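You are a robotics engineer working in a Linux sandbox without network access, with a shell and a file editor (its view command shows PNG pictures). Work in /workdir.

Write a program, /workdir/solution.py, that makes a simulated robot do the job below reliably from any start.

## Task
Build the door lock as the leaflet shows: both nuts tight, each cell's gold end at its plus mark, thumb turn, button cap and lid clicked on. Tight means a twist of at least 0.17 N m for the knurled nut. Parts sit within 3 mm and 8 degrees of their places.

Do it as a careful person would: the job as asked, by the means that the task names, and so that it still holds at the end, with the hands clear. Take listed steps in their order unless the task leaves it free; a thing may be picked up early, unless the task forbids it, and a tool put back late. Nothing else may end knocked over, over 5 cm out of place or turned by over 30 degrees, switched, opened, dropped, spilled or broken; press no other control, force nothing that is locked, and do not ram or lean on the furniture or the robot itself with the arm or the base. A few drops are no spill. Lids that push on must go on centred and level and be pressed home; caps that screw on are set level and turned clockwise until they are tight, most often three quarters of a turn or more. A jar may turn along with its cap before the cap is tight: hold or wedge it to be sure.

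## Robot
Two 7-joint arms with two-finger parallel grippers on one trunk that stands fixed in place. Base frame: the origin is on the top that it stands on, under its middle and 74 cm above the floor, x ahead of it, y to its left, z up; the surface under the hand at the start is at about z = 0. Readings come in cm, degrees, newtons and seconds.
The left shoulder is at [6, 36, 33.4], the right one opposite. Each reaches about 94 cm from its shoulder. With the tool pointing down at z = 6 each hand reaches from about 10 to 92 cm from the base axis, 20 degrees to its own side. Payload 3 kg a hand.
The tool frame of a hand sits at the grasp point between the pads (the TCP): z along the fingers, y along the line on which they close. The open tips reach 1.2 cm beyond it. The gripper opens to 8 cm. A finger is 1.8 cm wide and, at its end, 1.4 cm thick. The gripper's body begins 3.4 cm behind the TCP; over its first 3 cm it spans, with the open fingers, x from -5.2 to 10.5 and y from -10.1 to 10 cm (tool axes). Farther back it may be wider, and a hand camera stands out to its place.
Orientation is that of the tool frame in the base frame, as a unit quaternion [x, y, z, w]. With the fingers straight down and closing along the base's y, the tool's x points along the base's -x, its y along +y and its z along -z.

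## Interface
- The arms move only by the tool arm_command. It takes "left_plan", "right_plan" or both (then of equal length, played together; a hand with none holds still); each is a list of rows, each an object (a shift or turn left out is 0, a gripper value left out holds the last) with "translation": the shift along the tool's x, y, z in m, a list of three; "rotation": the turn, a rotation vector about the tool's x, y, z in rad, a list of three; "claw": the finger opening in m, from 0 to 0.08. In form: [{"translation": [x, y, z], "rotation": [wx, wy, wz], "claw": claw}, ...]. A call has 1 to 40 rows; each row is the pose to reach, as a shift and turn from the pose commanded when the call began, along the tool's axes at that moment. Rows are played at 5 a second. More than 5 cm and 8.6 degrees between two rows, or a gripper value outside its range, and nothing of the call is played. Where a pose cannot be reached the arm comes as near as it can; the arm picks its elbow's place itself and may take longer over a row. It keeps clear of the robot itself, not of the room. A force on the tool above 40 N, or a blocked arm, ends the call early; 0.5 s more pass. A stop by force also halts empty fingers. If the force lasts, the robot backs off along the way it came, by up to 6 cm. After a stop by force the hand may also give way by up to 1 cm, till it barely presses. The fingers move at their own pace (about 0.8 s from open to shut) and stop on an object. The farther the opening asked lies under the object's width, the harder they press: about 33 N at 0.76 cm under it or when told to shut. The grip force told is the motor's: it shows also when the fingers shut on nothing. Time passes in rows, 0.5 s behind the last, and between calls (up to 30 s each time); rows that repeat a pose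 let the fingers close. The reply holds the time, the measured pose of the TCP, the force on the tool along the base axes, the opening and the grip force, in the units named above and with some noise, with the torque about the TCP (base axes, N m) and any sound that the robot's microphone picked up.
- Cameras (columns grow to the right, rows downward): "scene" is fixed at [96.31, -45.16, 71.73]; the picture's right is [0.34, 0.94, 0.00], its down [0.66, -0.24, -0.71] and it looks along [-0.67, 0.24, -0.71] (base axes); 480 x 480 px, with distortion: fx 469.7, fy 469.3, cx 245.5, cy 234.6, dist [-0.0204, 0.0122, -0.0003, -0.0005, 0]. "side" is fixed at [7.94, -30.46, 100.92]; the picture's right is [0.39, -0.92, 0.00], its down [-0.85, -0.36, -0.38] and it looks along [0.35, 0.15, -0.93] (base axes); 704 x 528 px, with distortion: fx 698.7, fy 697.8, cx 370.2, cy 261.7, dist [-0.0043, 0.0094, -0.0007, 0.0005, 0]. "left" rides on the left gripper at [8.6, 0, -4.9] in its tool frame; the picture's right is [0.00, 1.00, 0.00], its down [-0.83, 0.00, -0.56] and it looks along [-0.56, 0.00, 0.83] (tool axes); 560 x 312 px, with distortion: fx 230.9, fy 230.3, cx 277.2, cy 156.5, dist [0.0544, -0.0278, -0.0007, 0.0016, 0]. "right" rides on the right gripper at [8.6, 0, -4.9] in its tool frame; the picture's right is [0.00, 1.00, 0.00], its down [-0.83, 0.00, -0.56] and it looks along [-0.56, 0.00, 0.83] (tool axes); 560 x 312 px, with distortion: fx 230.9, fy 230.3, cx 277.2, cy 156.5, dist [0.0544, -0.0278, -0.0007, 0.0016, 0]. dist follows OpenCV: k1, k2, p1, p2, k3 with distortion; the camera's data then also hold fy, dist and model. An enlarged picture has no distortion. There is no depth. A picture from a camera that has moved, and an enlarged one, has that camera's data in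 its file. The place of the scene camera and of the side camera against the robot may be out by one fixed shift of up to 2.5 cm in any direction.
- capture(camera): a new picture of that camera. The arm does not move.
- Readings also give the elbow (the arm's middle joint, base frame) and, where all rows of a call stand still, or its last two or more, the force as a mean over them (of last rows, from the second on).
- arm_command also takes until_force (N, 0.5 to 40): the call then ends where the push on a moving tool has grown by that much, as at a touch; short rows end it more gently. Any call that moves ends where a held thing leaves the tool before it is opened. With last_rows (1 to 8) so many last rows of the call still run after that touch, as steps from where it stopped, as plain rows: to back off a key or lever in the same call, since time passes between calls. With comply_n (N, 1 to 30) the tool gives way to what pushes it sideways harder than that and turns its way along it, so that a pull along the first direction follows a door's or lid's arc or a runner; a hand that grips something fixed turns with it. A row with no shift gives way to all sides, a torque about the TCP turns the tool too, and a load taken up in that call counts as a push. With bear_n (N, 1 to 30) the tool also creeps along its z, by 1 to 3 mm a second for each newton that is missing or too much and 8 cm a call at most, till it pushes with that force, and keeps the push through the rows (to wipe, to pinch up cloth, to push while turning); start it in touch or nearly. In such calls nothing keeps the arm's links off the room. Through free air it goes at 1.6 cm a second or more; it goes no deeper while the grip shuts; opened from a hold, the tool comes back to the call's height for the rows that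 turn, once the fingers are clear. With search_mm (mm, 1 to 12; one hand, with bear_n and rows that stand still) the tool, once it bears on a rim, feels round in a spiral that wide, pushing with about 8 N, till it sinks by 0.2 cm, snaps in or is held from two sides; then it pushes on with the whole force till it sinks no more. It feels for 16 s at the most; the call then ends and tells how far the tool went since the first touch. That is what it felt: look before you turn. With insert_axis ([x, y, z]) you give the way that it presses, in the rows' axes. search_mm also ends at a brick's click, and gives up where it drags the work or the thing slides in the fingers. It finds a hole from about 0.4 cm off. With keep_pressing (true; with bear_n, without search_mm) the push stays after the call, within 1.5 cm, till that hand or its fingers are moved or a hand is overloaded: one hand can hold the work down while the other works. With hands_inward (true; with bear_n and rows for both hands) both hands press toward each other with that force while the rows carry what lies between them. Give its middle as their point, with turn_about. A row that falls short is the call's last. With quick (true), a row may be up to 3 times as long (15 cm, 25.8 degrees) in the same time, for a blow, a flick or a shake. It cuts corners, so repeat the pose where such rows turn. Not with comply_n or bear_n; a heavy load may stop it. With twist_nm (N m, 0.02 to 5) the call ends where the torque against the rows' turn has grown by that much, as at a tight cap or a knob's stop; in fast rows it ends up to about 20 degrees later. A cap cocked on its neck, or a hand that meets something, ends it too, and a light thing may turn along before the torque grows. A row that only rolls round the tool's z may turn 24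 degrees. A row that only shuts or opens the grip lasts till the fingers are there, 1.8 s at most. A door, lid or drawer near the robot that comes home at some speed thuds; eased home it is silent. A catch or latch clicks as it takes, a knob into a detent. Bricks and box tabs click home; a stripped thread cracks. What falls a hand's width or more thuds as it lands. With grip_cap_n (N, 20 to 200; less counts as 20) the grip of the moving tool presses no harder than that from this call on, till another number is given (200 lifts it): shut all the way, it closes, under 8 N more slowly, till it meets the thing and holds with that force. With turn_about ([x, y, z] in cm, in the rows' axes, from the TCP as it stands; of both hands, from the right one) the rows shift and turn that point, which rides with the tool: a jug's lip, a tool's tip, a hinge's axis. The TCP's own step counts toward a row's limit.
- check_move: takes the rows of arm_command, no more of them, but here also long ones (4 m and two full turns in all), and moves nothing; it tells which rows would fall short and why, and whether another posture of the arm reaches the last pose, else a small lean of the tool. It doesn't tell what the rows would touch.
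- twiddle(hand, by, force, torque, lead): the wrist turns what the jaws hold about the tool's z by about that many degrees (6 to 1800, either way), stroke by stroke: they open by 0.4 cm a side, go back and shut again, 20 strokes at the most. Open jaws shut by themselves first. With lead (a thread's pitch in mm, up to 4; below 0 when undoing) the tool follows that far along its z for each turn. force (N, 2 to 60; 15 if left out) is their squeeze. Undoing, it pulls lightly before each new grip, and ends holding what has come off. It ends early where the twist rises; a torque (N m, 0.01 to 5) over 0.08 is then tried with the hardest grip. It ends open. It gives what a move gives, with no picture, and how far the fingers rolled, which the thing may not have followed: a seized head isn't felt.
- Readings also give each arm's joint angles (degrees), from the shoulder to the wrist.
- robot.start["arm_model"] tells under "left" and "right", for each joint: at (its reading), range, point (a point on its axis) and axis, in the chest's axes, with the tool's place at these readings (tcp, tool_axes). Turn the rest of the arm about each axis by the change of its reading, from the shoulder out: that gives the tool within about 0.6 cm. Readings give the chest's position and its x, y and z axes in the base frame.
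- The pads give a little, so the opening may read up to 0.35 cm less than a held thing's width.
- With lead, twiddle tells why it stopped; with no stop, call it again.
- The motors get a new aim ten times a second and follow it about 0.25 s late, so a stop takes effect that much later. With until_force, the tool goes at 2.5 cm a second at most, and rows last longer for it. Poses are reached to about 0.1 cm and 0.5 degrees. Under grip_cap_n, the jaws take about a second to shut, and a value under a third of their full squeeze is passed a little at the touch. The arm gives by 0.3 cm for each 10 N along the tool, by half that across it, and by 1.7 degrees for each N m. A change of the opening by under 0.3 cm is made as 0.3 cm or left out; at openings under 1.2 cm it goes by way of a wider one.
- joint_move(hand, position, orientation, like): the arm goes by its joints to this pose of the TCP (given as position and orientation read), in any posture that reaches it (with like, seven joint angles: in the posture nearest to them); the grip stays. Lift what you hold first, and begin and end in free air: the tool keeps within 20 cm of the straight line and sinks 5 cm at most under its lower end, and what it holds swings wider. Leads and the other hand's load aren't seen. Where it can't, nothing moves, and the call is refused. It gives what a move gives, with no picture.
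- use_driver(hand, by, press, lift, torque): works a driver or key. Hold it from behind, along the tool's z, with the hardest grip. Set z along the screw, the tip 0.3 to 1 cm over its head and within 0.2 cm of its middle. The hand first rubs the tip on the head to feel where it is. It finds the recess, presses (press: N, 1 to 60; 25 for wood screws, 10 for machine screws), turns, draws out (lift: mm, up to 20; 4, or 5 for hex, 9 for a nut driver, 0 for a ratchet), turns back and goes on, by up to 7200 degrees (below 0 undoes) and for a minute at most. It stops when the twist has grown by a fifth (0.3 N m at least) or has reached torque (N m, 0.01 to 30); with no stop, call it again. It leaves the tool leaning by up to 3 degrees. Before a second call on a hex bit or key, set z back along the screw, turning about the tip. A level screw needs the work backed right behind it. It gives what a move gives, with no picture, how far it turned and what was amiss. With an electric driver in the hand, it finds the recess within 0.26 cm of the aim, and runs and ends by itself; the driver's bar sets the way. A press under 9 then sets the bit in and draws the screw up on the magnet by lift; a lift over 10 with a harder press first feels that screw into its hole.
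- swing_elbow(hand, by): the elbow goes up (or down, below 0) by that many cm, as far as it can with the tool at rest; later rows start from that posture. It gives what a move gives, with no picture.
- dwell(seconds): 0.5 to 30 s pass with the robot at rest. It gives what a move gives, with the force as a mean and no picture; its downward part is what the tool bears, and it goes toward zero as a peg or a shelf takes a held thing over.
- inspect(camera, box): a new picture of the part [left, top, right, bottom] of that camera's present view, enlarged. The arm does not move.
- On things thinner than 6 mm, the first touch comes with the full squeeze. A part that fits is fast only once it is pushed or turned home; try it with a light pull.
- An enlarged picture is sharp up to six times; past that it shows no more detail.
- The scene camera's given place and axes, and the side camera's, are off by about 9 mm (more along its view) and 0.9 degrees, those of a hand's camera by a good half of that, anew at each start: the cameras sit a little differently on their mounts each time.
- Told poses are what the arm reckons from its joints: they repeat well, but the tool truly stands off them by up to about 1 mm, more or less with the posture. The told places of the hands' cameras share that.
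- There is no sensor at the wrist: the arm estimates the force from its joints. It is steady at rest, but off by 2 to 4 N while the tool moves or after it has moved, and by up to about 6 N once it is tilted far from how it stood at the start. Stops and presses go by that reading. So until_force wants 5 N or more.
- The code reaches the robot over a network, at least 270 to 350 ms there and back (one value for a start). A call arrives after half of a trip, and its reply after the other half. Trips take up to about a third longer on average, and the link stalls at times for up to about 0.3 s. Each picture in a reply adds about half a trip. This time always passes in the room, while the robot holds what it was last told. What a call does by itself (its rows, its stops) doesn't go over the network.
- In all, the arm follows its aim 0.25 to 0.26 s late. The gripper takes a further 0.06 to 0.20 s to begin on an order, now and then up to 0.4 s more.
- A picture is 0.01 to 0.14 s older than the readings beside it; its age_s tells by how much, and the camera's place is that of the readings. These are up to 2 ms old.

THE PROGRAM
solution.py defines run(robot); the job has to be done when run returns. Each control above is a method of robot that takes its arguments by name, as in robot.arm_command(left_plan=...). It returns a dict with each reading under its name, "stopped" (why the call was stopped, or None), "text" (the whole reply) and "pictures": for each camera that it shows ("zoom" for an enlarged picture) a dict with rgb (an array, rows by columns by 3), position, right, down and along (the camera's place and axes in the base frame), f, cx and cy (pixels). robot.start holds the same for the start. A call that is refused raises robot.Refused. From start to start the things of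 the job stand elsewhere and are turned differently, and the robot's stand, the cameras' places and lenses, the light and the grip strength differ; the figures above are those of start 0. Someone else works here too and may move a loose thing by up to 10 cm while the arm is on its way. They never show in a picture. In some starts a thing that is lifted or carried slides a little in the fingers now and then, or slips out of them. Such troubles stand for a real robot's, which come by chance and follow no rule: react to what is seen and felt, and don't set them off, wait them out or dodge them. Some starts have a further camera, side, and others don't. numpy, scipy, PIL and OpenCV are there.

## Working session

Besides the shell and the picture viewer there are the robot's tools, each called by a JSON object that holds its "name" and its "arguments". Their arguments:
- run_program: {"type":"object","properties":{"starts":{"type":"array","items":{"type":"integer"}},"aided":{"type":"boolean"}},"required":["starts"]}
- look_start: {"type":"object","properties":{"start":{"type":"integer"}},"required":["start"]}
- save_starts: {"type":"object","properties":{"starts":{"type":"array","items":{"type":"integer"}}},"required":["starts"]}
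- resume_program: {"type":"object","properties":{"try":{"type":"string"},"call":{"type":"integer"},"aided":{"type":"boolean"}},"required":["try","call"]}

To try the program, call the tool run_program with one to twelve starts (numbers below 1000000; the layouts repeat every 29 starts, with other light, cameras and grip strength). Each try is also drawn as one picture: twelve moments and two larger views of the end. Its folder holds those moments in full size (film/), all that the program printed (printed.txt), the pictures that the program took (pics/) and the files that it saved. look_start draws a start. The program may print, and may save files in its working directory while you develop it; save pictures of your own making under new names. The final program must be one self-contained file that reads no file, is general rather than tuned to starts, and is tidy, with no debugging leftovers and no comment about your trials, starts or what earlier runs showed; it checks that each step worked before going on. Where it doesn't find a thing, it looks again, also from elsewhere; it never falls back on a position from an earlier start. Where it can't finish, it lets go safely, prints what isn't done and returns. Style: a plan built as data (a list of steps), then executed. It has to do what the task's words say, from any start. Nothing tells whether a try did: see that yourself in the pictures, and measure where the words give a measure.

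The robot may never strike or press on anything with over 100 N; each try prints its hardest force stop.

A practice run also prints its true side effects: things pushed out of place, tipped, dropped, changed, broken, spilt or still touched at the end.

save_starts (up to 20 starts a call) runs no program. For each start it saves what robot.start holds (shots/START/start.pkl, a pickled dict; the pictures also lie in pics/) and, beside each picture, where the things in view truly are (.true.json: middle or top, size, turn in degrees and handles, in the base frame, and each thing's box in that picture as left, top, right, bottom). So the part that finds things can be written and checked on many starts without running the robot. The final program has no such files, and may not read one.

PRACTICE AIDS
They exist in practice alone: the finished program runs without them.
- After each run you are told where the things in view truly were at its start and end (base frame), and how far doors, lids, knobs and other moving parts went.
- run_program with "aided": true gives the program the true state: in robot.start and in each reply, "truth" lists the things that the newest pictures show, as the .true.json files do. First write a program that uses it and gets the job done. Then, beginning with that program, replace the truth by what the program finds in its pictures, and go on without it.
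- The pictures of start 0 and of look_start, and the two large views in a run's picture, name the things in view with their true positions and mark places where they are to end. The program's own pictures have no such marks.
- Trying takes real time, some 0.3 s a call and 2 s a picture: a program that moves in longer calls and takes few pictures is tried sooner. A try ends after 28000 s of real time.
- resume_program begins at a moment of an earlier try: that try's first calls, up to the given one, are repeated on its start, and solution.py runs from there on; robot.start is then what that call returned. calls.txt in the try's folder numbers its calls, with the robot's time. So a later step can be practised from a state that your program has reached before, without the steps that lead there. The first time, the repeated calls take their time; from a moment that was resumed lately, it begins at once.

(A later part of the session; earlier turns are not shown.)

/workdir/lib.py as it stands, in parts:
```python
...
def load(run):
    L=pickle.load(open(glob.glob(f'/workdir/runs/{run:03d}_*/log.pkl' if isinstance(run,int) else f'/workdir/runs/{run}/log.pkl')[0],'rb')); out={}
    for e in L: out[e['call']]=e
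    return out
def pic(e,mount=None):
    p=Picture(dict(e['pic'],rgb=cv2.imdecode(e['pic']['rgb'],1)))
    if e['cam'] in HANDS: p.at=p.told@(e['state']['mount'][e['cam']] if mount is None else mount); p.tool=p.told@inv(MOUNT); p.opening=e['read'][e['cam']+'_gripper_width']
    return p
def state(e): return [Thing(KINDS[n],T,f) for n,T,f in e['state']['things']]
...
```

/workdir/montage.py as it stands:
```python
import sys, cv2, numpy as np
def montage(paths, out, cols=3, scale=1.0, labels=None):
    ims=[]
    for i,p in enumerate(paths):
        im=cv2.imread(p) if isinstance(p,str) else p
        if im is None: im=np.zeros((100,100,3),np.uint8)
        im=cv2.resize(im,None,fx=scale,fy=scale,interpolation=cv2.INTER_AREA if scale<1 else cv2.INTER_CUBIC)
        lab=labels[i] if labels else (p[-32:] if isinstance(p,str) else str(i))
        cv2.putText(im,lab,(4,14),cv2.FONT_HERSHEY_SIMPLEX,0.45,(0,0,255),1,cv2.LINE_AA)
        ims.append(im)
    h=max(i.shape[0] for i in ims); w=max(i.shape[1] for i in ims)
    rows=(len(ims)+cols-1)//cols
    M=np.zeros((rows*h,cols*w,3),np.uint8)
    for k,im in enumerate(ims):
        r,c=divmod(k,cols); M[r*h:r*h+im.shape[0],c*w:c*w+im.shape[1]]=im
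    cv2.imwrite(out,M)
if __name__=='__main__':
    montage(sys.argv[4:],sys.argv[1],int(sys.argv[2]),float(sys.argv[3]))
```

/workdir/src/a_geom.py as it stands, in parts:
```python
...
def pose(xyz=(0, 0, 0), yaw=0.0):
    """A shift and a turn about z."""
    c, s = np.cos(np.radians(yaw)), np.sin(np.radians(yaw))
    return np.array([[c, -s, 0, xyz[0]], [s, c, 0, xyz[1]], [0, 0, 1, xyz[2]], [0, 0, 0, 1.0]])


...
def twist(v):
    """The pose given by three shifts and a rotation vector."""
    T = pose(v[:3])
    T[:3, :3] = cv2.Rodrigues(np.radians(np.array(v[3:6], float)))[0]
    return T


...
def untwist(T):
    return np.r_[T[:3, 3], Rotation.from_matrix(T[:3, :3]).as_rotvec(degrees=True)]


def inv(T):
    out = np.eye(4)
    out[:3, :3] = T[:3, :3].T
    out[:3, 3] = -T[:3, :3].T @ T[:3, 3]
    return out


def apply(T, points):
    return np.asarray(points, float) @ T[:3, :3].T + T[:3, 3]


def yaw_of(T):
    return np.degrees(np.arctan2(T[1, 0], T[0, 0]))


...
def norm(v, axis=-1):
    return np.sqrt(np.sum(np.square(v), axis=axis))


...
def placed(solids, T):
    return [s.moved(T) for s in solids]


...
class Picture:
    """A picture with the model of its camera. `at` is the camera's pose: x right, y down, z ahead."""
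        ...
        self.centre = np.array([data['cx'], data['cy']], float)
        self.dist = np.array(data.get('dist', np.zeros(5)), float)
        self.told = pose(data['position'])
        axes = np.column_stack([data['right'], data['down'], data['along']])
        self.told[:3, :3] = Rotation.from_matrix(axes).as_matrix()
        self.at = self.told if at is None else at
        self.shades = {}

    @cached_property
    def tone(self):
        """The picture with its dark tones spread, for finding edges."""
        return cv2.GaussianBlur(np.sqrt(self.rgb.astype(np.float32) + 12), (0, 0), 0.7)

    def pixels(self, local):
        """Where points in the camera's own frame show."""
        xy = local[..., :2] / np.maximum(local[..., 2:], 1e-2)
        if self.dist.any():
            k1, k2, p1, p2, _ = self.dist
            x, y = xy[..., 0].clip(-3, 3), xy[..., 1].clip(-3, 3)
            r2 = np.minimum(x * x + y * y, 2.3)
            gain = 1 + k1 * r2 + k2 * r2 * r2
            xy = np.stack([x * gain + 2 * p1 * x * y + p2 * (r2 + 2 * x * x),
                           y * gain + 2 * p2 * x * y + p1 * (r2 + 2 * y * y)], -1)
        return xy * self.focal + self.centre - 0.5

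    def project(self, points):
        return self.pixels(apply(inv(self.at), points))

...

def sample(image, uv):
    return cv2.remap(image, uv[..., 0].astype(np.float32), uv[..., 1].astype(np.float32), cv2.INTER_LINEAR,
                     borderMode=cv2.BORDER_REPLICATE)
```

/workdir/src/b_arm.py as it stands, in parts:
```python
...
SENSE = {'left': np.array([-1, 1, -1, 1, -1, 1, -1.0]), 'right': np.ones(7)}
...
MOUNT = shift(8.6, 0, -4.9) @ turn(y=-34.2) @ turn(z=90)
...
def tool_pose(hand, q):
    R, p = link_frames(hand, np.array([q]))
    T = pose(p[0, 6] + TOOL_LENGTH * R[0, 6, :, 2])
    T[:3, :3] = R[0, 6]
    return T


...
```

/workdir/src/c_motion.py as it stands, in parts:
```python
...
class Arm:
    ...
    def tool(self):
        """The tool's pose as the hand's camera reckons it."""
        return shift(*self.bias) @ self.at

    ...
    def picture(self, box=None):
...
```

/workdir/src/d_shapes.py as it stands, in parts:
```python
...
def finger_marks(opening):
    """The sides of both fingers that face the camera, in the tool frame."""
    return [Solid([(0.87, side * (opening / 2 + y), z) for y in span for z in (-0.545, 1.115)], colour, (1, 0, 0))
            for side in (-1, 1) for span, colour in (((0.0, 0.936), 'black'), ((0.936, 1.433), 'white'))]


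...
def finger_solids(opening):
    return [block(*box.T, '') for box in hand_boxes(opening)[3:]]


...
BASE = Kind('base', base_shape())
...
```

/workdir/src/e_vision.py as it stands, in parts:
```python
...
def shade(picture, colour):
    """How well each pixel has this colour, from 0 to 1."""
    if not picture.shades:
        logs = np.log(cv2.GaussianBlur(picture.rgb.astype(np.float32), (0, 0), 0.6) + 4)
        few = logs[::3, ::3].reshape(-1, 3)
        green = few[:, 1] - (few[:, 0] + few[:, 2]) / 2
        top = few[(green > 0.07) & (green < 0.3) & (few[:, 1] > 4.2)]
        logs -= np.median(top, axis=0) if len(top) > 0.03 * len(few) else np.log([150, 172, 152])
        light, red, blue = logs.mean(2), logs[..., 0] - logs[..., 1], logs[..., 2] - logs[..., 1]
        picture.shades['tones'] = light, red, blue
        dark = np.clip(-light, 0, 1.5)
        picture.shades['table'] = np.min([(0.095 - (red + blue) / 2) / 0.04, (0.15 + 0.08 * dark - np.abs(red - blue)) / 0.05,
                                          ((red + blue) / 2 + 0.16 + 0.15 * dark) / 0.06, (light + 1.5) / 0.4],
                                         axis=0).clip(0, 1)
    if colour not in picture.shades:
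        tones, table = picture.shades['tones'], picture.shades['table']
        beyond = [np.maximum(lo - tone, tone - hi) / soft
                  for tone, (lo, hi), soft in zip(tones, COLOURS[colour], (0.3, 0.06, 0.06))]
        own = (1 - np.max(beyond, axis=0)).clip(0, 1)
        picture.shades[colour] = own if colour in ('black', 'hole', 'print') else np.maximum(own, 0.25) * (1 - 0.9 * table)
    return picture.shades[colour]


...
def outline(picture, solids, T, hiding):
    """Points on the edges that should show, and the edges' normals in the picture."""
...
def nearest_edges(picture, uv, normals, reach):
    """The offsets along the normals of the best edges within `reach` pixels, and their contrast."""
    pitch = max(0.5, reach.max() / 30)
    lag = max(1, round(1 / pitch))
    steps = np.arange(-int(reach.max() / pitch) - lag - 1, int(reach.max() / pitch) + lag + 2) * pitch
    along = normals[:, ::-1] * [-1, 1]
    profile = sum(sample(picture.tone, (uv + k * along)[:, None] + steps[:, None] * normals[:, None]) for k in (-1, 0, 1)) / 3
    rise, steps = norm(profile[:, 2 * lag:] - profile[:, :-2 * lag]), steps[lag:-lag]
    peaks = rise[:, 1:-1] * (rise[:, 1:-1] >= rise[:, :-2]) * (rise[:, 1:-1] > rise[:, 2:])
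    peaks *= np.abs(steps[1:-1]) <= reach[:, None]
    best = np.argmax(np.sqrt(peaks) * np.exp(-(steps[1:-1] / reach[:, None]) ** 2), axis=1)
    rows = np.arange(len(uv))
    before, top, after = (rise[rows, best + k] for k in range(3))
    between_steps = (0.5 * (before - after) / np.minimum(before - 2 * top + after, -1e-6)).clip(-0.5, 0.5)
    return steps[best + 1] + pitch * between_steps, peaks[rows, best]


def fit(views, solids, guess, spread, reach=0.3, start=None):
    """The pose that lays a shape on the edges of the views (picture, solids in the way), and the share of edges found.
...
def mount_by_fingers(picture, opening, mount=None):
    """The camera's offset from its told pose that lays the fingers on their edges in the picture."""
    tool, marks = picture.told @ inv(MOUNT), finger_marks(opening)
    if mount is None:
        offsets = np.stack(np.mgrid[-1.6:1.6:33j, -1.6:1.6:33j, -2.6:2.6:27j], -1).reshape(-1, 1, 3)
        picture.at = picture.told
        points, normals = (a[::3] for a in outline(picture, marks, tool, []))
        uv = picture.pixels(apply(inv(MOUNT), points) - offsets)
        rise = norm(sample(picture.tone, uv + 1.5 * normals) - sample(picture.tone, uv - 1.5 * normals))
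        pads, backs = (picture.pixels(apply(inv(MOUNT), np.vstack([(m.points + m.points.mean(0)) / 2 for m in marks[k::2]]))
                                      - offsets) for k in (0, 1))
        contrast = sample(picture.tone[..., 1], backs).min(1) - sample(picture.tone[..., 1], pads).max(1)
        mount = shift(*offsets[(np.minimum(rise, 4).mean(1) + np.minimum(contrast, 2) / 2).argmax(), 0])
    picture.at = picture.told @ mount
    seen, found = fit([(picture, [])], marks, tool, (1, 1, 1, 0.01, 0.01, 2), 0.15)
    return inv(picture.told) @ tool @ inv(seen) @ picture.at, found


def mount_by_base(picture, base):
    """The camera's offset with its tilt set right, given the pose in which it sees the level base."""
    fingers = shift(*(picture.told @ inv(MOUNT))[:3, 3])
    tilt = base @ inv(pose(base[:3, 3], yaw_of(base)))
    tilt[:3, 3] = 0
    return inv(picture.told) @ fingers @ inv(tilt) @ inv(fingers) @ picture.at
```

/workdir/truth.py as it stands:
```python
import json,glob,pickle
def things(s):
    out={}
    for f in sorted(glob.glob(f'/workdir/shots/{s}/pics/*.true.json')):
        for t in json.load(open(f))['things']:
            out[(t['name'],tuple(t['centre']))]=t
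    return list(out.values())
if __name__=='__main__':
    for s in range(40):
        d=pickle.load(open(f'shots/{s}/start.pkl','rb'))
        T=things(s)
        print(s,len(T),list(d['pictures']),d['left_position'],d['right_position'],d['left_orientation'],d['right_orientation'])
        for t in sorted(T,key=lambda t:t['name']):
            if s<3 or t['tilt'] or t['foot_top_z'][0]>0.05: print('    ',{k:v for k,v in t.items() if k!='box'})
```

View /workdir/view/a.png

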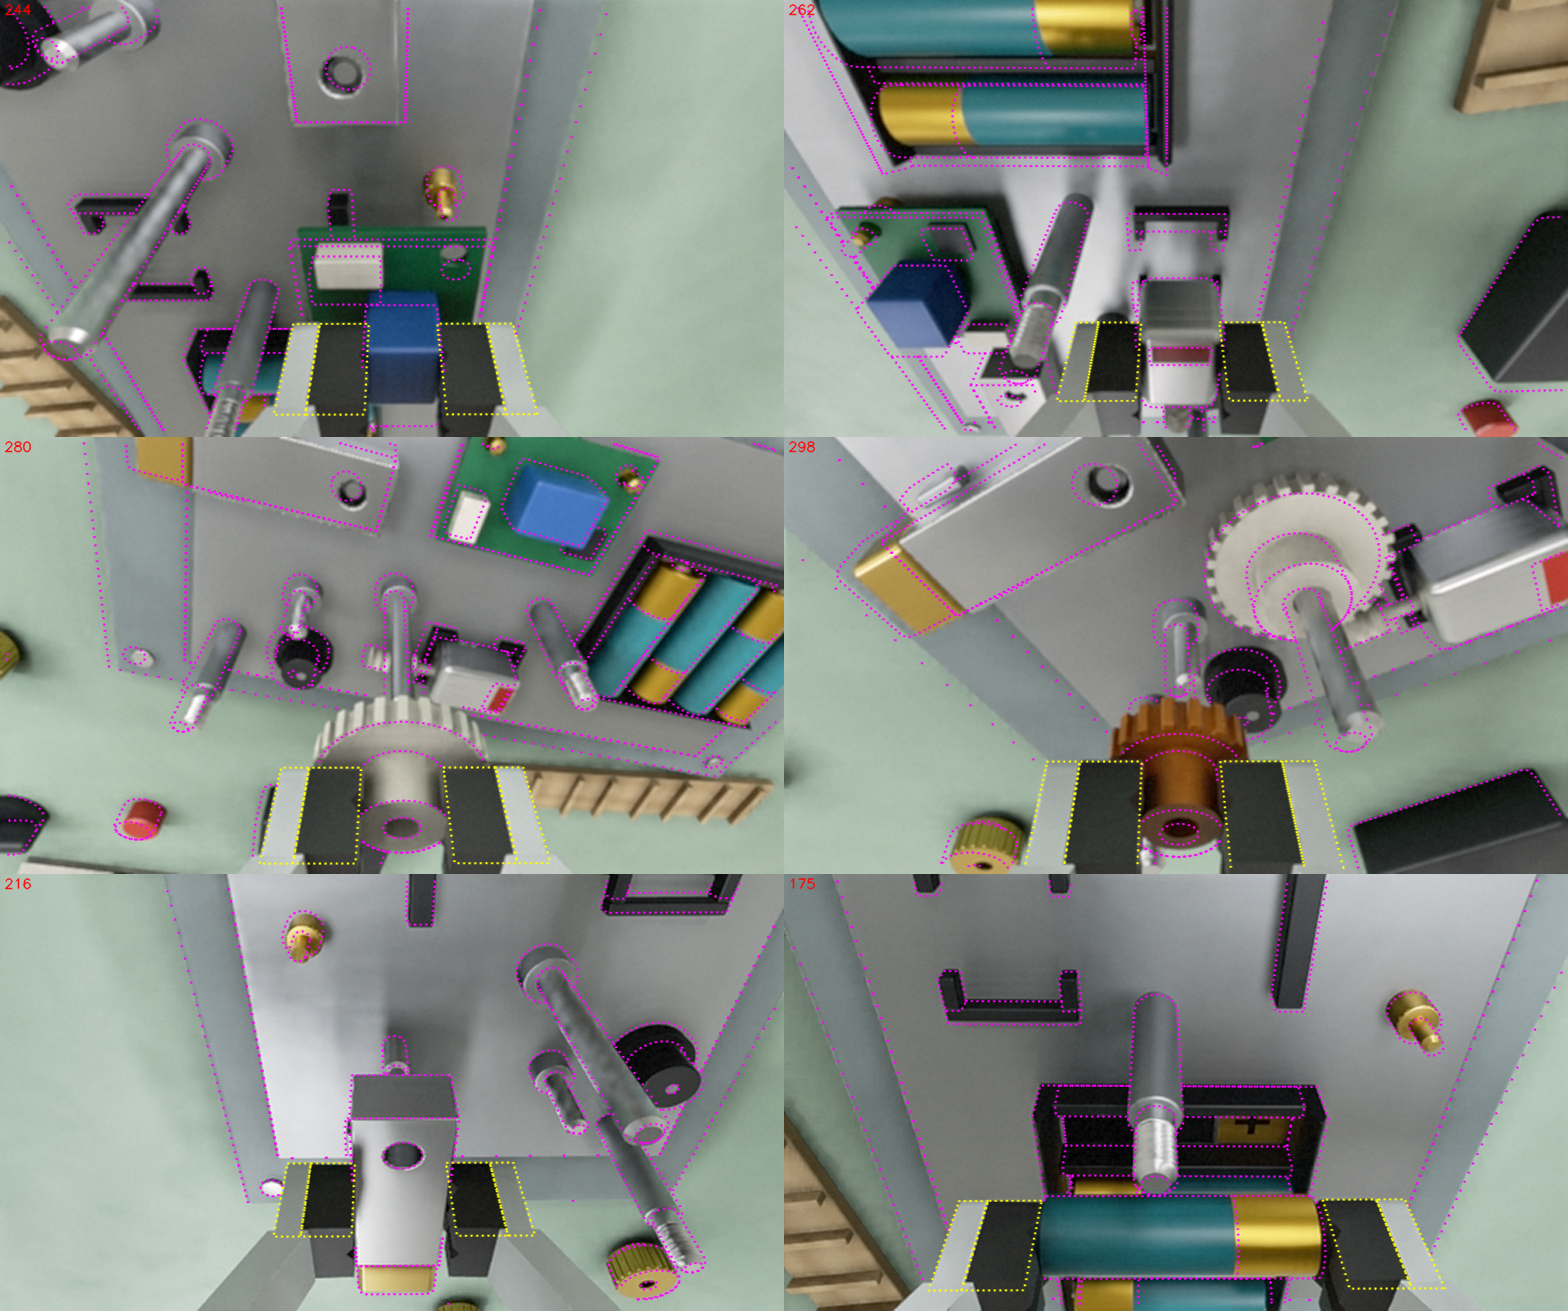

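```bash
cd /workdir; cat > t_an.py <<'EOF'
from lib import *
L=load(9); calls=sorted(L)
print(calls)
# base seen in each picture with free 6 dof
for c in calls:
    e=L[c]; th=state(e); p=pic(e); b=th[0]
    if c<20 and e['cam']=='left': p=pic(e,L[42]['state']['mount']['left'])
    elif c<30: p=pic(e,L[42]['state']['mount']['right'])
    B=pose((40.08,25.25,0),-134.9)
    hid=[s for t in th[1:] for s in t.solids if norm(t.xy-b.xy)<25]+placed(finger_solids(p.opening),p.tool)
    P,n=outline(p,BASE.solids,B,hid)
    if len(P)<300: continue
    T,f=fit([(p,hid)],BASE.solids,B,(.5,.5,.5,1,1,1),.4)
    near=apply(inv(B),p.tool[:3,3])*[1,1,0]+[0,0,2]
    print(c,e['cam'][0],f'f{p.focal[0]:.0f} z{p.tool[2,3]:.1f} yaw{yaw_of(inv(B)@p.tool):.0f}',(apply(T,near)-apply(B,near)).round(2),'tilt',untwist(inv(B)@T)[3:].round(2),len(P),round(f,2))
EOF
python t_an.py
```

```text
[10, 11, 12, 13, 26, 27, 28, 29, 42, 44, 50, 60, 76, 78, 90, 92, 99, 109, 113, 115, 127, 129, 136, 146, 151, 153, 166, 168, 175, 185, 190, 192, 198, 203, 208, 210, 216, 222, 235, 237, 244, 250, 254, 256, 262, 268, 272, 274, 280, 286, 290, 292, 298, 304, 308, 310]
10 l f231 z18.3 yaw0 [ 0.08  0.07 -0.09] tilt [-0.03 -0.07  0.08] 971 0.67
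11 l f611 z18.3 yaw0 [ 0.08  0.03 -0.03] tilt [ 0.07 -0.04  0.02] 1127 0.83
12 l f574 z18.3 yaw0 [ 0.1   0.04 -0.05] tilt [0.06 0.03 0.1 ] 789 0.9
13 l f360 z18.3 yaw0 [ 0.1   0.07 -0.07] tilt [-0.   -0.05  0.08] 1134 0.78
26 r f231 z18.4 yaw-180 [-0.09 -0.01 -0.01] tilt [-0.01 -0.11  0.06] 912 0.8
27 r f600 z18.4 yaw-180 [-0.1  -0.02  0.05] tilt [-0.03 -0.1   0.04] 1088 0.97
28 r f640 z18.4 yaw-180 [-0.08  0.    0.04] tilt [-0.02  0.08  0.01] 840 0.96
29 r f459 z18.4 yaw-180 [-0.07  0.    0.04] tilt [-0.06  0.07 -0.02] 691 0.92
50 l f351 z5.7 yaw0 [ 0.15  0.11 -0.17] tilt [0.12 0.63 0.08] 702 0.81
60 l f922 z10.9 yaw0 [ 0.12  0.08 -0.23] tilt [-0.11 -1.62  0.26] 517 0.8
99 r f409 z5.7 yaw0 [-0.1  -0.05 -0.01] tilt [ 0.24  0.17 -0.02] 874 0.8
109 r f922 z10.3 yaw1 [-0.12 -0.02 -0.05] tilt [0.2  0.26 0.01] 548 0.9
136 r f409 z5.6 yaw-180 [-0.11 -0.09 -0.03] tilt [-0.1   0.1  -0.06] 846 0.7
146 r f922 z10.3 yaw-180 [0.05 0.1  0.05] tilt [-1.06 -2.79 -0.28] 642 0.67
151 r f231 z16.0 yaw99 [-0.18  0.   -0.04] tilt [0.3  0.   0.22] 688 0.65
175 r f409 z5.5 yaw0 [-0.12 -0.06  0.01] tilt [ 0.3   0.22 -0.06] 754 0.79
185 r f922 z10.3 yaw1 [-0.08 -0.04 -0.06] tilt [ 0.1   0.11 -0.03] 416 0.88
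190 r f231 z16.0 yaw75 [-0.06 -0.13 -0.05] tilt [-0.06 -0.02  0.08] 707 0.59
198 r f536 z5.1 yaw-45 [-0.13 -0.05 -0.05] tilt [ 0.08 -0.01  0.02] 678 0.91
203 r f922 z12.0 yaw-45 [-0.12 -0.04 -0.03] tilt [ 0.02  0.01 -0.02] 628 0.89
208 r f231 z16.0 yaw48 [-0.19 -0.17 -0.14] tilt [-0.09  0.38  0.17] 724 0.67
216 r f335 z5.7 yaw180 [-0.14 -0.06 -0.04] tilt [ 0.1   0.11 -0.07] 653 0.82
222 r f759 z12.0 yaw180 [-0.13 -0.05 -0.01] tilt [-0.    0.2   0.06] 393 0.9
244 l f304 z5.9 yaw0 [ 0.08  0.08 -0.14] tilt [-0.08  0.24  0.25] 669 0.69
254 l f231 z15.9 yaw-65 [-0.01  0.58  0.87] tilt [-1.42 -0.12 -0.25] 514 0.58
262 l f264 z5.2 yaw-180 [ 0.13  0.01 -0.13] tilt [ 0.42 -0.24  0.23] 665 0.85
268 l f878 z12.0 yaw180 [ 0.12  0.02 -0.1 ] tilt [-0.16 -0.21  0.19] 509 0.84
272 l f231 z15.9 yaw-121 [0.62 0.3  0.18] tilt [-1.28  0.29  0.14] 376 0.66
280 l f322 z10.0 yaw-75 [ 0.15  0.04 -0.06] tilt [0.09 0.16 0.17] 713 0.66
286 l f923 z11.9 yaw-75 [ 0.18  0.01 -0.15] tilt [0.27 0.16 0.09] 347 0.84
290 l f231 z16.0 yaw-112 [ 0.16 -0.   -0.04] tilt [0.32 0.36 0.2 ] 713 0.54
298 l f382 z7.2 yaw-120 [ 0.13  0.   -0.15] tilt [ 0.25 -0.08  0.02] 361 0.74
304 l f922 z11.9 yaw-120 [ 0.13  0.01 -0.11] tilt [ 0.34 -0.03  0.26] 330 0.83
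```

```bash
cd /workdir; cat dev.py; cat fitplate3.py | head -70
```

```text
import pickle,cv2,numpy as np,glob,sys
exec(open('/workdir/src/a_geom.py').read())
from montage import montage
def samples(pic,solids,T,step=5,others=()):
    """dev version: returns (solid idx,i,j,t), normals"""
    V=inv(pic.at)@T; eye=inv(V)[:3,3]; out=[];P=[];N=[]
    for k,s in enumerate(solids):
        if s.facing is not None and (eye-s.points[0])@s.facing<0.15*norm(eye-s.points[0]): continue
        loc=apply(V,s.points)
        if loc[:,2].min()<1: continue
        uv=pic.pixels(loc); i=cv2.convexHull((loc[:,:2]/loc[:,2:]*1000).astype('f4'),returnPoints=False)[:,0]; j=np.roll(i,-1)
        d=uv[j]-uv[i]; L=norm(d); cum=np.r_[0,np.cumsum(L)]
        at=np.arange(step/2,cum[-1],step); e=np.searchsorted(cum,at)-1; t=(at-cum[e])/L[e]
        n=np.c_[d[e,1],-d[e,0]]/L[e,None]
        out.append(np.c_[np.full(len(e),k),i[e],j[e],t]); N.append(n); P.append(s.points[i[e]]*(1-t[:,None])+s.points[j[e]]*t[:,None])
    out=np.vstack(out);N=np.vstack(N);P=np.vstack(P)
    uv=pic.pixels(apply(V,P)); ok=pic.inside(uv,3)
    ok[ok]=~blocked(eye,P[ok],list(solids)+list(others))
    return out[ok],N[ok],uv[ok]
def where(solids,idx):
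    off=np.r_[0,np.cumsum([len(s.points) for s in solids])]; A=np.vstack([s.points for s in solids])
    k=idx[:,0].astype(int); t=idx[:,3:4]
    return A[off[k]+idx[:,1].astype(int)]*(1-t)+A[off[k]+idx[:,2].astype(int)]*t
def measure(pic,uv,n,reach):
    s=np.arange(-reach-1.5,reach+1.51,0.5); tg=np.c_[-n[:,1],n[:,0]]
    prof=sum(sample(pic.tone,(uv+k*tg)[:,None]+s[None,:,None]*n[:,None]) for k in(-1,0,1))/3
    g=norm(prof[:,4:]-prof[:,:-4]); s=s[2:-2]
    peak=(g[:,1:-1]>=g[:,:-2])&(g[:,1:-1]>g[:,2:])
    k=np.argmax(g[:,1:-1]*peak*np.exp(-0.5*(s[1:-1]/reach)**2*2),1)+1; r=np.arange(len(k))
    a,b,c=g[r,k-1],g[r,k],g[r,k+1]
    return s[k]+0.25*(a-c)/np.minimum(a-2*b+c,-1e-6)*peak[r,k-1],b*peak[r,k-1]
def overlay(pic,solids,T,k=2,gain=1.0,step=4):
    im=cv2.resize((255*(pic.rgb[...,::-1]/255.)**gain).astype('u1'),None,fx=k,fy=k,interpolation=cv2.INTER_CUBIC)
    idx,n,uv=samples(pic,solids,T,step)
    for p in uv: cv2.circle(im,(int(((p[0]+.5)*k-.5)*16),int(((p[1]+.5)*k-.5)*16)),10,(255,0,255),-1,cv2.LINE_AA,4)
    return im
def toolpose(read,h):
    T=pose(read[h+'_position']); T[:3,:3]=Rotation.from_quat(read[h+'_orientation']).as_matrix(); return T
def bundle(pics,build,params,free,setcam,reaches,prior={},step=5,verbose=True):
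    """build(params)->(solids,T); setcam(params,k)->camera pose"""
    for reach in reaches:
        solids,T=build(params); obs=[]
        for k,p in enumerate(pics):
            p.at=setcam(params,k); idx,n,uv=samples(p,solids,T,step)
            if len(uv)==0: obs.append(None); continue
            rp=max(1.5,reach*p.focal[0]/norm(p.at[:3,3]-T[:3,3]))
            d,g=measure(p,uv,n,rp); ok=g>0.5
            obs.append((idx[ok],n[ok],uv[ok]+d[ok,None]*n[ok],np.minimum(g[ok]/2,1),rp))
        def res(q):
            so,T=build(q)
            return np.concatenate([((p.pixels(apply(inv(setcam(q,k))@T,where(so,o[0])))-o[2])*o[1]).sum(1) for k,(p,o) in enumerate(zip(pics,obs)) if o])
        r=res(params); J=np.array([(res({**params,f:params[f]+1e-3})-r)/1e-3 for f in free]).T
        w0=np.concatenate([o[3] for o in obs if o]); sc=np.concatenate([np.full(len(o[3]),max(.5,o[4]/4)) for o in obs if o])
        x=np.zeros(len(free)); pw=np.array([1/prior[f][1]**2 if f in prior else 0 for f in free]); p0=np.array([prior[f][0]-params[f] if f in prior else 0 for f in free])
        for it in range(6):
            w=w0/(1+((r+J@x)/sc)**2)**2
            H=J.T@(J*w[:,None])+np.diag(pw+3); x=np.linalg.solve(H,-J.T@(w*r)+pw*p0)
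        for f,v in zip(free,x): params[f]+=v
        if verbose: print('reach',reach,'n',len(r),'median px',np.median(np.abs(r+J@x)).round(3))
    for k,p in enumerate(pics): p.at=setcam(params,k)
    return params
import fitplate
from fitplate import *
import sys
fitplate.MODE=sys.argv[1]
P.update(px=30.42,py=-23.85,pyaw=-90.2,m0=-.29,m1=-.33,m2=1.35,m3=-.06,m4=.43,m5=-.15)
for k in list(P):
    if k[0] not in 'mv' and k not in('px','py','pyaw') or k[:2] in('mx','my'):
        P[k]*=0.985
for k in P:
    if k.endswith('z') and k!='pz' or k=='pzs': P[k]+=.38
P.update(ay=.51,Bx=9.27,By=3.9,atz=5.8,Stz=6.6,qtz=3.78,ppz=2.86,pzs=2.1,plz=1.6,dz=2.46,ppy=-4.27,p1x=3.05,qy=1.65)
cam=['px','py','pyaw']+[f'm{k}' for k in range(6)]
shape=[k for k in P if k not in cam and k[0]!='v' and k not in('pz',)]
views=[k for k in P if k[0]=='v']
bundle(pics,build,P,cam,setcam,[.2,.2],step=8)
prior={k:(P[k],.05) for k in shape}
bundle(pics,build,P,cam+shape,setcam,[.2,.2,.15,.1,.1],prior,step=8)
print({k:round(float(P[k]),3) for k in cam})
prior.update({k:(0,.01 if int(k[-1])<3 else .02) for k in views})
bundle(pics,build,P,cam+shape+views,setcam,[.1,.07,.05],prior,step=8)
print(' '.join(f'{k}={P[k]:.3f}' for k in cam+shape)); print(np.array([P[k] for k in views]).reshape(-1,6).round(3))
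pickle.dump(P,open(f'plate_{sys.argv[1]}.pkl','wb'))
S,T=build(P)
montage([overlay(pics[i],S,T,1.7,.7) for i in(10,17,18,3)],'view/a.png',2)
```

```bash
cd /workdir; cat > t_bias.py <<'EOF'
from lib import *
L6=pickle.load(open('runs/006_start1/log.pkl','rb')); mount=twist([-.274,-.372,1.271,-.043,.395,-.343]); L9=load(9)
sets={'s1 full':[],'s1 zoom':[],'l full':[],'l zoom':[],'r full':[],'r zoom':[]}
for e in L6[:29]:
    p=Picture(e['pic']); p.at=p.told@mount; sets['s1 full' if e['box'] is None else 's1 zoom'].append((p,pose((30.42,-23.86,0),-90.06)))
for c in(10,11,12,26,27,28):
    e=L9[c]; sets[e['cam'][0]+(' full' if e['box'] is None else ' zoom')].append((pic(e,L9[42]['state']['mount'][e['cam']]),pose((40.08,25.25,0),-134.9)))
for g in(.5,1,1.5,2.2):
    out=[]
    for n,S in sets.items():
        X=[];Y=[];Z=[]
        for p,B in S:
            p.__dict__['tone']=cv2.GaussianBlur(((p.rgb.astype('f4')+(12 if g==.5 else 0))/150)**g*6/g,(0,0),.7)
            T,f=fit([(p,[])],BASE.solids,B,(.5,.5,.5,1,1,1),.3)
            P,nr=outline(p,BASE.solids,T,[]); uv=p.project(apply(T,P)); off,c=nearest_edges(p,uv,nr,np.full(len(uv),2.))
            gr=p.rgb.astype('f4').mean(2); ratio=np.log((sample(gr,(uv+3*nr)[:,None])[:,0]+5)/(sample(gr,(uv-3*nr)[:,None])[:,0]+5))
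            ok=(np.abs(ratio)>.8)&(c>.5); X+=list(off[ok]*np.sign(ratio[ok])); Y+=list(np.abs(off[c>.6])); Z.append(T[2,3])
        out.append(f'{n} {np.median(X):+.2f} {np.median(Y):.2f} z{np.mean(Z):+.2f}')
    print(g,' | '.join(out))
EOF
python t_bias.py
```

```text
0.5 s1 full -0.11 0.28 z-0.04 | s1 zoom -0.02 0.22 z-0.04 | l full -0.54 0.35 z-0.08 | l zoom -0.50 0.37 z-0.04 | r full -0.34 0.26 z-0.02 | r zoom -0.27 0.29 z+0.05
1 s1 full -0.08 0.27 z-0.04 | s1 zoom -0.01 0.21 z-0.04 | l full -0.37 0.31 z-0.11 | l zoom -0.33 0.32 z-0.06 | r full -0.21 0.26 z-0.03 | r zoom -0.20 0.29 z+0.04
1.5 s1 full -0.01 0.25 z-0.05 | s1 zoom -0.02 0.19 z-0.04 | l full -0.16 0.25 z-0.12 | l zoom -0.22 0.27 z-0.07 | r full -0.07 0.24 z-0.03 | r zoom -0.15 0.28 z+0.04
2.2 s1 full +0.05 0.23 z-0.05 | s1 zoom -0.01 0.17 z-0.04 | l full +0.06 0.21 z-0.16 | l zoom -0.01 0.17 z-0.09 | r full +0.05 0.19 z-0.03 | r zoom -0.06 0.23 z+0.04
```

```bash
cd /workdir; python - <<'EOF'
s=open('/workdir/src/a_geom.py').read()
a=s.index("    @cached_property\n    def tone"); b=s.index("    def pixels(self")
s=s[:a]+'''    @cached_property
    def light(self):
        """The picture in linear light, in which blur leaves an edge in its place."""
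        return cv2.GaussianBlur((self.rgb.astype(np.float32) / 255) ** 2.2, (0, 0), 0.7)

'''+s[b:]
s=s.replace('''def sample(image, uv):''','''def tone(light):
    """Brightness with the dark tones spread, for judging contrast."""
    return np.sqrt(255 * light ** (1 / 2.2) + 12)


def sample(image, uv):''')
open('/workdir/src/a_geom.py','w').write(s)
s=open('/workdir/src/e_vision.py').read()
s=s.replace('''sample(picture.tone, (uv + k * along)[:, None] + steps[:, None] * normals[:, None]) for k in (-1, 0, 1)) / 3
    rise, steps = norm(profile[:, 2 * lag:] - profile[:, :-2 * lag]), steps[lag:-lag]
    peaks = rise[:, 1:-1] * (rise[:, 1:-1] >= rise[:, :-2]) * (rise[:, 1:-1] > rise[:, 2:])
''','''sample(picture.light, (uv + k * along)[:, None] + steps[:, None] * normals[:, None]) for k in (-1, 0, 1)) / 3
    rise, contrast = (norm(p[:, 2 * lag:] - p[:, :-2 * lag]) for p in (profile, tone(profile)))
    steps = steps[lag:-lag]
    peaks = contrast[:, 1:-1] * (rise[:, 1:-1] >= rise[:, :-2]) * (rise[:, 1:-1] > rise[:, 2:])
''')
s=s.replace("np.minimum(before - 2 * top + after, -1e-6)","np.minimum(before - 2 * top + after, -1e-9)")
s=s.replace("        picture.at = picture.told\n        points, normals = (a[::3]","        picture.at, tones = picture.told, tone(picture.light)\n        points, normals = (a[::3]")
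s=s.replace("sample(picture.tone,","sample(tones,").replace("picture.tone[..., 1]","tones[..., 1]")
s=s.replace("        picture.shades['tones'] = light, red, blue","        picture.shades['tones'] = light, red, blue").replace("beyond = [np.maximum(lo - tone, tone - hi) / soft\n                  for tone, (lo, hi)","beyond = [np.maximum(lo - value, value - hi) / soft\n                  for value, (lo, hi)")
open('/workdir/src/e_vision.py','w').write(s)
s=open('dev.py').read()
a=s.index("    prof=sum("); b=s.index("def overlay")
s=s[:a]+'''    prof=sum(sample(pic.light,(uv+k*tg)[:,None]+s[None,:,None]*n[:,None]) for k in(-1,0,1))/3
    g=norm(prof[:,4:]-prof[:,:-4]); h=norm(tone(prof)[:,4:]-tone(prof)[:,:-4]); s=s[2:-2]
    peak=(g[:,1:-1]>=g[:,:-2])&(g[:,1:-1]>g[:,2:])
    k=np.argmax(np.sqrt(h[:,1:-1])*peak*np.exp(-(s[1:-1]/reach)**2),1)+1; r=np.arange(len(k))
    a,b,c=g[r,k-1],g[r,k],g[r,k+1]
    return s[k]+(0.25*(a-c)/np.minimum(a-2*b+c,-1e-9)).clip(-.25,.25)*peak[r,k-1],h[r,k]*peak[r,k-1]
'''+s[b:]
open('dev.py','w').write(s)
EOF
cat > t_an2.py <<'EOF'
from lib import *
L=load(9); B0=pose((40.08,25.25,0),-134.9); M={}
for h,cs in(('left',(10,11,12,13)),('right',(26,27,28,29))):
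    whole,a,b,marks=[pic(L[c]) for c in cs]; m=L[42]['state']['mount'][h]; B=B0
    for _ in range(3):
        m,f=mount_by_fingers(marks,marks.opening,m)
        for p in(whole,a,b): p.at=p.told@m
        B,g=fit([(p,[]) for p in(whole,a,b)],BASE.solids,B,(1,1,1,2,2,3)); m=mount_by_base(whole,B)
    M[h]=m; print(h,untwist(m).round(3),B[:3,3].round(3),f,g)
pickle.dump(M,open('m9.pkl','wb'))
for c in sorted(L):
    e=L[c]; th=state(e); p=pic(e,M[e['cam']]); b=th[0]
    hid=[s for t in th[1:] for s in t.solids if norm(t.xy-b.xy)<25]+placed(finger_solids(p.opening),p.tool)
    if norm(p.tool[:2,3]-B0[:2,3])>14 or p.focal[0]>800: continue
    T,f=fit([(p,hid)],BASE.solids,B0,(.5,.5,.5,1,1,1),.4)
    near=apply(inv(B0),p.tool[:3,3])*[1,1,0]+[0,0,2]
    F,g=fit([(p,[])],finger_marks(p.opening),p.tool,(1,1,1,.01,.01,2),.15)
    print(c,e['cam'][0],f'f{p.focal[0]:.0f} z{p.tool[2,3]:.1f} yaw{yaw_of(inv(B0)@p.tool):.0f}',(apply(T,near)-apply(B0,near)).round(2),'tilt',untwist(inv(B0)@T)[3:].round(2),round(f,2),'fingers',p.opening,untwist(inv(p.tool)@F).round(2)[[0,1,2,5]])
EOF
python t_an2.py
```

```text
left [-0.232  0.106  1.241 -0.132  0.134  0.088] [40.152 25.26  -0.101] 0.7613168724279835 0.8163478260869566
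right [-0.512  0.027 -0.638 -0.256  0.26   0.155] [ 3.9984e+01  2.5211e+01 -1.3000e-02] 0.6519823788546255 0.9143356643356644
10 l f231 z18.3 yaw0 [ 0.06  0.01 -0.15] tilt [-0.33  0.14 -0.02] 0.71 fingers 6.99 [ 0.01  0.   -0.01 -0.04]
11 l f611 z18.3 yaw0 [ 0.06  0.01 -0.08] tilt [ 0.16  0.07 -0.  ] 0.84 fingers 6.99 [-0.01 -0.01 -0.01 -0.16]
12 l f574 z18.3 yaw0 [ 0.07  0.02 -0.11] tilt [ 0.05 -0.16  0.07] 0.91 fingers 6.99 [0. 0. 0. 0.]
13 l f360 z18.3 yaw0 [ 0.08  0.02 -0.13] tilt [-0.16  0.05  0.  ] 0.82 fingers 6.99 [-0.    0.   -0.    0.01]
26 r f231 z18.4 yaw-180 [-0.09 -0.05 -0.04] tilt [-0.07 -0.08  0.09] 0.81 fingers 6.99 [ 0.01 -0.   -0.01  0.02]
27 r f600 z18.4 yaw-180 [-0.1  -0.05  0.03] tilt [-0.05 -0.06  0.08] 0.97 fingers 6.99 [0. 0. 0. 0.]
28 r f640 z18.4 yaw-180 [-0.09 -0.03  0.01] tilt [-0.    0.01  0.05] 0.94 fingers 6.99 [-0.02 -0.01  0.01 -0.02]
29 r f459 z18.4 yaw-180 [-0.08 -0.03  0.01] tilt [-0.    0.01  0.02] 0.92 fingers 6.99 [0.   0.   0.   0.01]
50 l f351 z5.7 yaw0 [ 0.12  0.1  -0.14] tilt [-0.05  0.49  0.16] 0.76 fingers 4.9 [ 0.01  0.   -0.    0.12]
99 r f409 z5.7 yaw0 [-0.1  -0.03 -0.01] tilt [0.25 0.24 0.11] 0.77 fingers 4.9 [-0.01  0.01 -0.   -0.09]
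136 r f409 z5.6 yaw-180 [-0.12 -0.09 -0.04] tilt [0.11 0.01 0.02] 0.68 fingers 4.9 [-0.    0.   -0.   -0.02]
151 r f231 z16.0 yaw99 [-0.17 -0.07 -0.12] tilt [-0.12 -0.04  0.09] 0.68 fingers 3.19 [ 0.02  0.   -0.01 -0.  ]
153 r f662 z4.5 yaw94 [ 0.05 -0.04 -0.08] tilt [-0.04  0.06  0.05] 0.95 fingers 3.19 [-0.    0.    0.01  0.01]
175 r f409 z5.5 yaw0 [-0.11 -0.04 -0.01] tilt [ 0.25  0.28 -0.01] 0.77 fingers 4.9 [-0.01  0.01  0.   -0.08]
190 r f231 z16.0 yaw75 [-0.1  -0.1  -0.02] tilt [ 0.05 -0.    0.06] 0.63 fingers 3.19 [ 0.02  0.01 -0.02  0.19]
198 r f536 z5.1 yaw-45 [-0.11 -0.04 -0.06] tilt [0.12 0.05 0.09] 0.9 fingers 1.28 [-0.03  0.01  0.02  0.11]
216 r f335 z5.7 yaw180 [-0.15 -0.09 -0.05] tilt [0.12 0.07 0.02] 0.84 fingers 1.94 [ 0.01  0.02  0.07 -2.29]
222 r f759 z12.0 yaw180 [-0.14 -0.08 -0.03] tilt [-0.01  0.13  0.11] 0.91 fingers 2.44 [0. 0. 0. 0.]
244 l f304 z5.9 yaw0 [ 0.1   0.09 -0.15] tilt [-0.12  0.    0.11] 0.71 fingers 1.3 [ 0.03 -0.   -0.01  0.03]
262 l f264 z5.2 yaw-180 [ 0.13  0.01 -0.16] tilt [ 0.3  -0.01  0.11] 0.87 fingers 1.71 [ 0.01 -0.   -0.01 -0.09]
280 l f322 z10.0 yaw-75 [ 0.14  0.03 -0.11] tilt [0.13 0.13 0.12] 0.69 fingers 1.48 [-0.02  0.   -0.01 -0.47]
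298 l f382 z7.2 yaw-120 [ 0.13  0.02 -0.16] tilt [0.09 0.12 0.15] 0.81 fingers 1.19 [ 0.04 -0.01 -0.01  0.31]
```

```bash
cd /workdir; cat > t_an3.py <<'EOF'
from lib import *
L=load(9)
for c in(10,50,244,262,280,298,26,99,136,198,216, 44,237,256,274,292):
    e=L[c]; p=pic(e); h=e['cam']; print(c,h,(p.tool[:3,3]-e['read'][h+'_position']).round(2),(tool_pose(h,np.array(e['read'][h+'_joint angles'])*SENSE[h])[:3,3]-e['read'][h+'_position']).round(2),e['read'][h+'_position'])
EOF
python t_an3.py
```

```text
10 left [ 0.09  0.03 -0.06] [-0.01  0.04  0.  ] [41.39, 24.35, 18.36]
50 left [ 0.04  0.09 -0.03] [-0.03 -0.01  0.01] [46.27, 31.49, 5.71]
244 left [ 0.06  0.09 -0.1 ] [-0.04  0.03 -0.03] [36.65, 26.65, 5.97]
262 left [ 0.09  0.02 -0.08] [-0.04  0.02 -0.04] [41.36, 22.09, 5.25]
280 left [ 0.11  0.03 -0.  ] [ 0.01 -0.01  0.03] [37.67, 21.55, 9.98]
298 left [ 0.12  0.04 -0.05] [ 0.02 -0.    0.  ] [36.03, 18.98, 7.23]
26 right [-0.13 -0.08  0.01] [-0.07  0.12  0.07] [38.06, 23.13, 18.41]
99 right [-0.15 -0.11 -0.  ] [0.01 0.   0.04] [45.29, 30.49, 5.7]
136 right [-0.12 -0.13 -0.04] [-0.    0.04  0.02] [43.93, 29.23, 5.63]
198 right [-0.15 -0.1   0.03] [-0.07  0.03  0.  ] [38.35, 17.53, 5.06]
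216 right [-0.14 -0.14  0.  ] [-0.05  0.04 -0.02] [32.72, 21.32, 5.74]
44 left [ 0.1   0.11 -0.15] [-0.01 -0.01 -0.  ] [68.3, 24.55, 4.31]
237 left [ 0.05  0.04 -0.04] [ 0.02 -0.06 -0.01] [67.15, 48.39, 4.27]
256 left [ 0.08  0.04 -0.03] [ 0.06 -0.04  0.01] [39.42, 51.44, 4.44]
274 left [ 0.07  0.05 -0.08] [0.06 0.07 0.06] [65.45, 33.0, 4.52]
292 left [ 0.09  0.03 -0.06] [-0.01  0.03 -0.  ] [54.99, 35.73, 4.59]
```

```bash
cd /workdir; cat > t_an4.py <<'EOF'
from lib import *
L6=pickle.load(open('runs/006_start1/log.pkl','rb')); mount=twist([-.274,-.372,1.271,-.043,.395,-.343]); P0=pose((30.42,-23.86,0),-90.06)
for idx in([0,1,2,3,4,5,6],[7,8,9,10,11],[12,13,14,15],[16,17,18,19,20],[21,22,23,24],[25,26,27,28]):
    pics=[Picture(L6[i]['pic']) for i in idx]; r=L6[idx[0]]['read']
    T=pose(r['right_position']); T[:3,:3]=Rotation.from_quat(r['right_orientation']).as_matrix(); C=pics[0].told@inv(MOUNT)
    for p in pics: p.at=p.told@mount
    B,g=fit([(p,[]) for p in pics],BASE.solids,P0,(1,1,1,2,2,3),.3)
    rot=lambda A,B:Rotation.from_matrix(A[:3,:3]@B[:3,:3].T).as_rotvec(degrees=True)
    near=apply(inv(P0),C[:3,3])
    print('off@base',(B-P0)[:3,3].round(2),'off@tool',(apply(B,near)-apply(P0,near)).round(2),'bias',(C-T)[:3,3].round(2),'| rot',rot(B,P0).round(2),'rotbias',rot(C,T).round(2))
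print(L6[0]['pic'].keys(),L6[0]['pic']['position'],L6[0]['pic']['right'],L6[0]['read']['text'])
EOF
python t_an4.py
```

```text
off@base [-0.05  0.02 -0.03] off@tool [-0.03  0.04 -0.04] bias [-0.09 -0.1   0.05] | rot [-0.08  0.07  0.01] rotbias [-0.01 -0.1  -0.1 ]
off@base [ 0.    0.03 -0.05] off@tool [-0.02  0.02 -0.05] bias [-0.08 -0.05  0.01] | rot [ 0.02 -0.06  0.01] rotbias [0.03 0.06 0.03]
off@base [ 0.01  0.02 -0.02] off@tool [-0.05  0.   -0.02] bias [-0.07 -0.04  0.03] | rot [ 0.08 -0.18 -0.09] rotbias [-0.05 -0.01 -0.24]
off@base [ 0.    0.03 -0.07] off@tool [-0.05  0.04 -0.05] bias [-0.11 -0.02 -0.03] | rot [-0.05 -0.19  0.03] rotbias [-0.04 -0.08 -0.3 ]
off@base [-0.   -0.01 -0.06] off@tool [ 0.01 -0.04 -0.05] bias [-0.09 -0.04  0.  ] | rot [0.12 0.06 0.  ] rotbias [0.04 0.07 0.16]
off@base [ 0.05  0.01 -0.02] off@tool [ 0.05  0.01 -0.02] bias [-0.07 -0.02  0.04] | rot [-0.01  0.01  0.03] rotbias [ 0.02  0.2  -0.07]
dict_keys(['position', 'right', 'down', 'along', 'f', 'cx', 'cy', 'fy', 'dist', 'model', 'age_s', 'rgb']) [ 30.9  -23.63  23.37] [-0.0041  1.      0.0079] t: 7.5
left_position: [38.04, 29.96, 45.02]
left_orientation: [0.0, 1.0, 0.0, 0.001]
left_force: [-0.9, -0.1, 0.0]
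left_ft_torque: [0.02, -0.17, -0.18]
left_gripper_width: 7.99
left_grip_force: 0.2
left_joint angles: [22.9, -43.3, -8.8, 139.6, -6.1, 83.2, 17.2]
left_elbow: [-8.02, 43.27, 62.0]
right_position: [35.38, -23.44, 14.45]
right_orientation: [-0.004, 0.956, 0.003, -0.293]
right_force: [2.1, -1.0, -0.3]
right_ft_torque: [-0.01, 0.2, 0.08]
right_gripper_width: 7.99
right_grip_force: 0.0
right_joint angles: [-4.5, 0.5, 22.4, 148.2, 11.0, 64.5, 9.8]
right_elbow: [14.11, -33.49, 64.9]
right joints allow a turn about the tool's z of: [100.0, -210.0]
chest position: [-0.02, -0.0, 33.39]
chest axes: [[1.0, 0.0, 0.0], [0.0, 1.0, 0.0], [0.0, 0.0, 1.0]]
```

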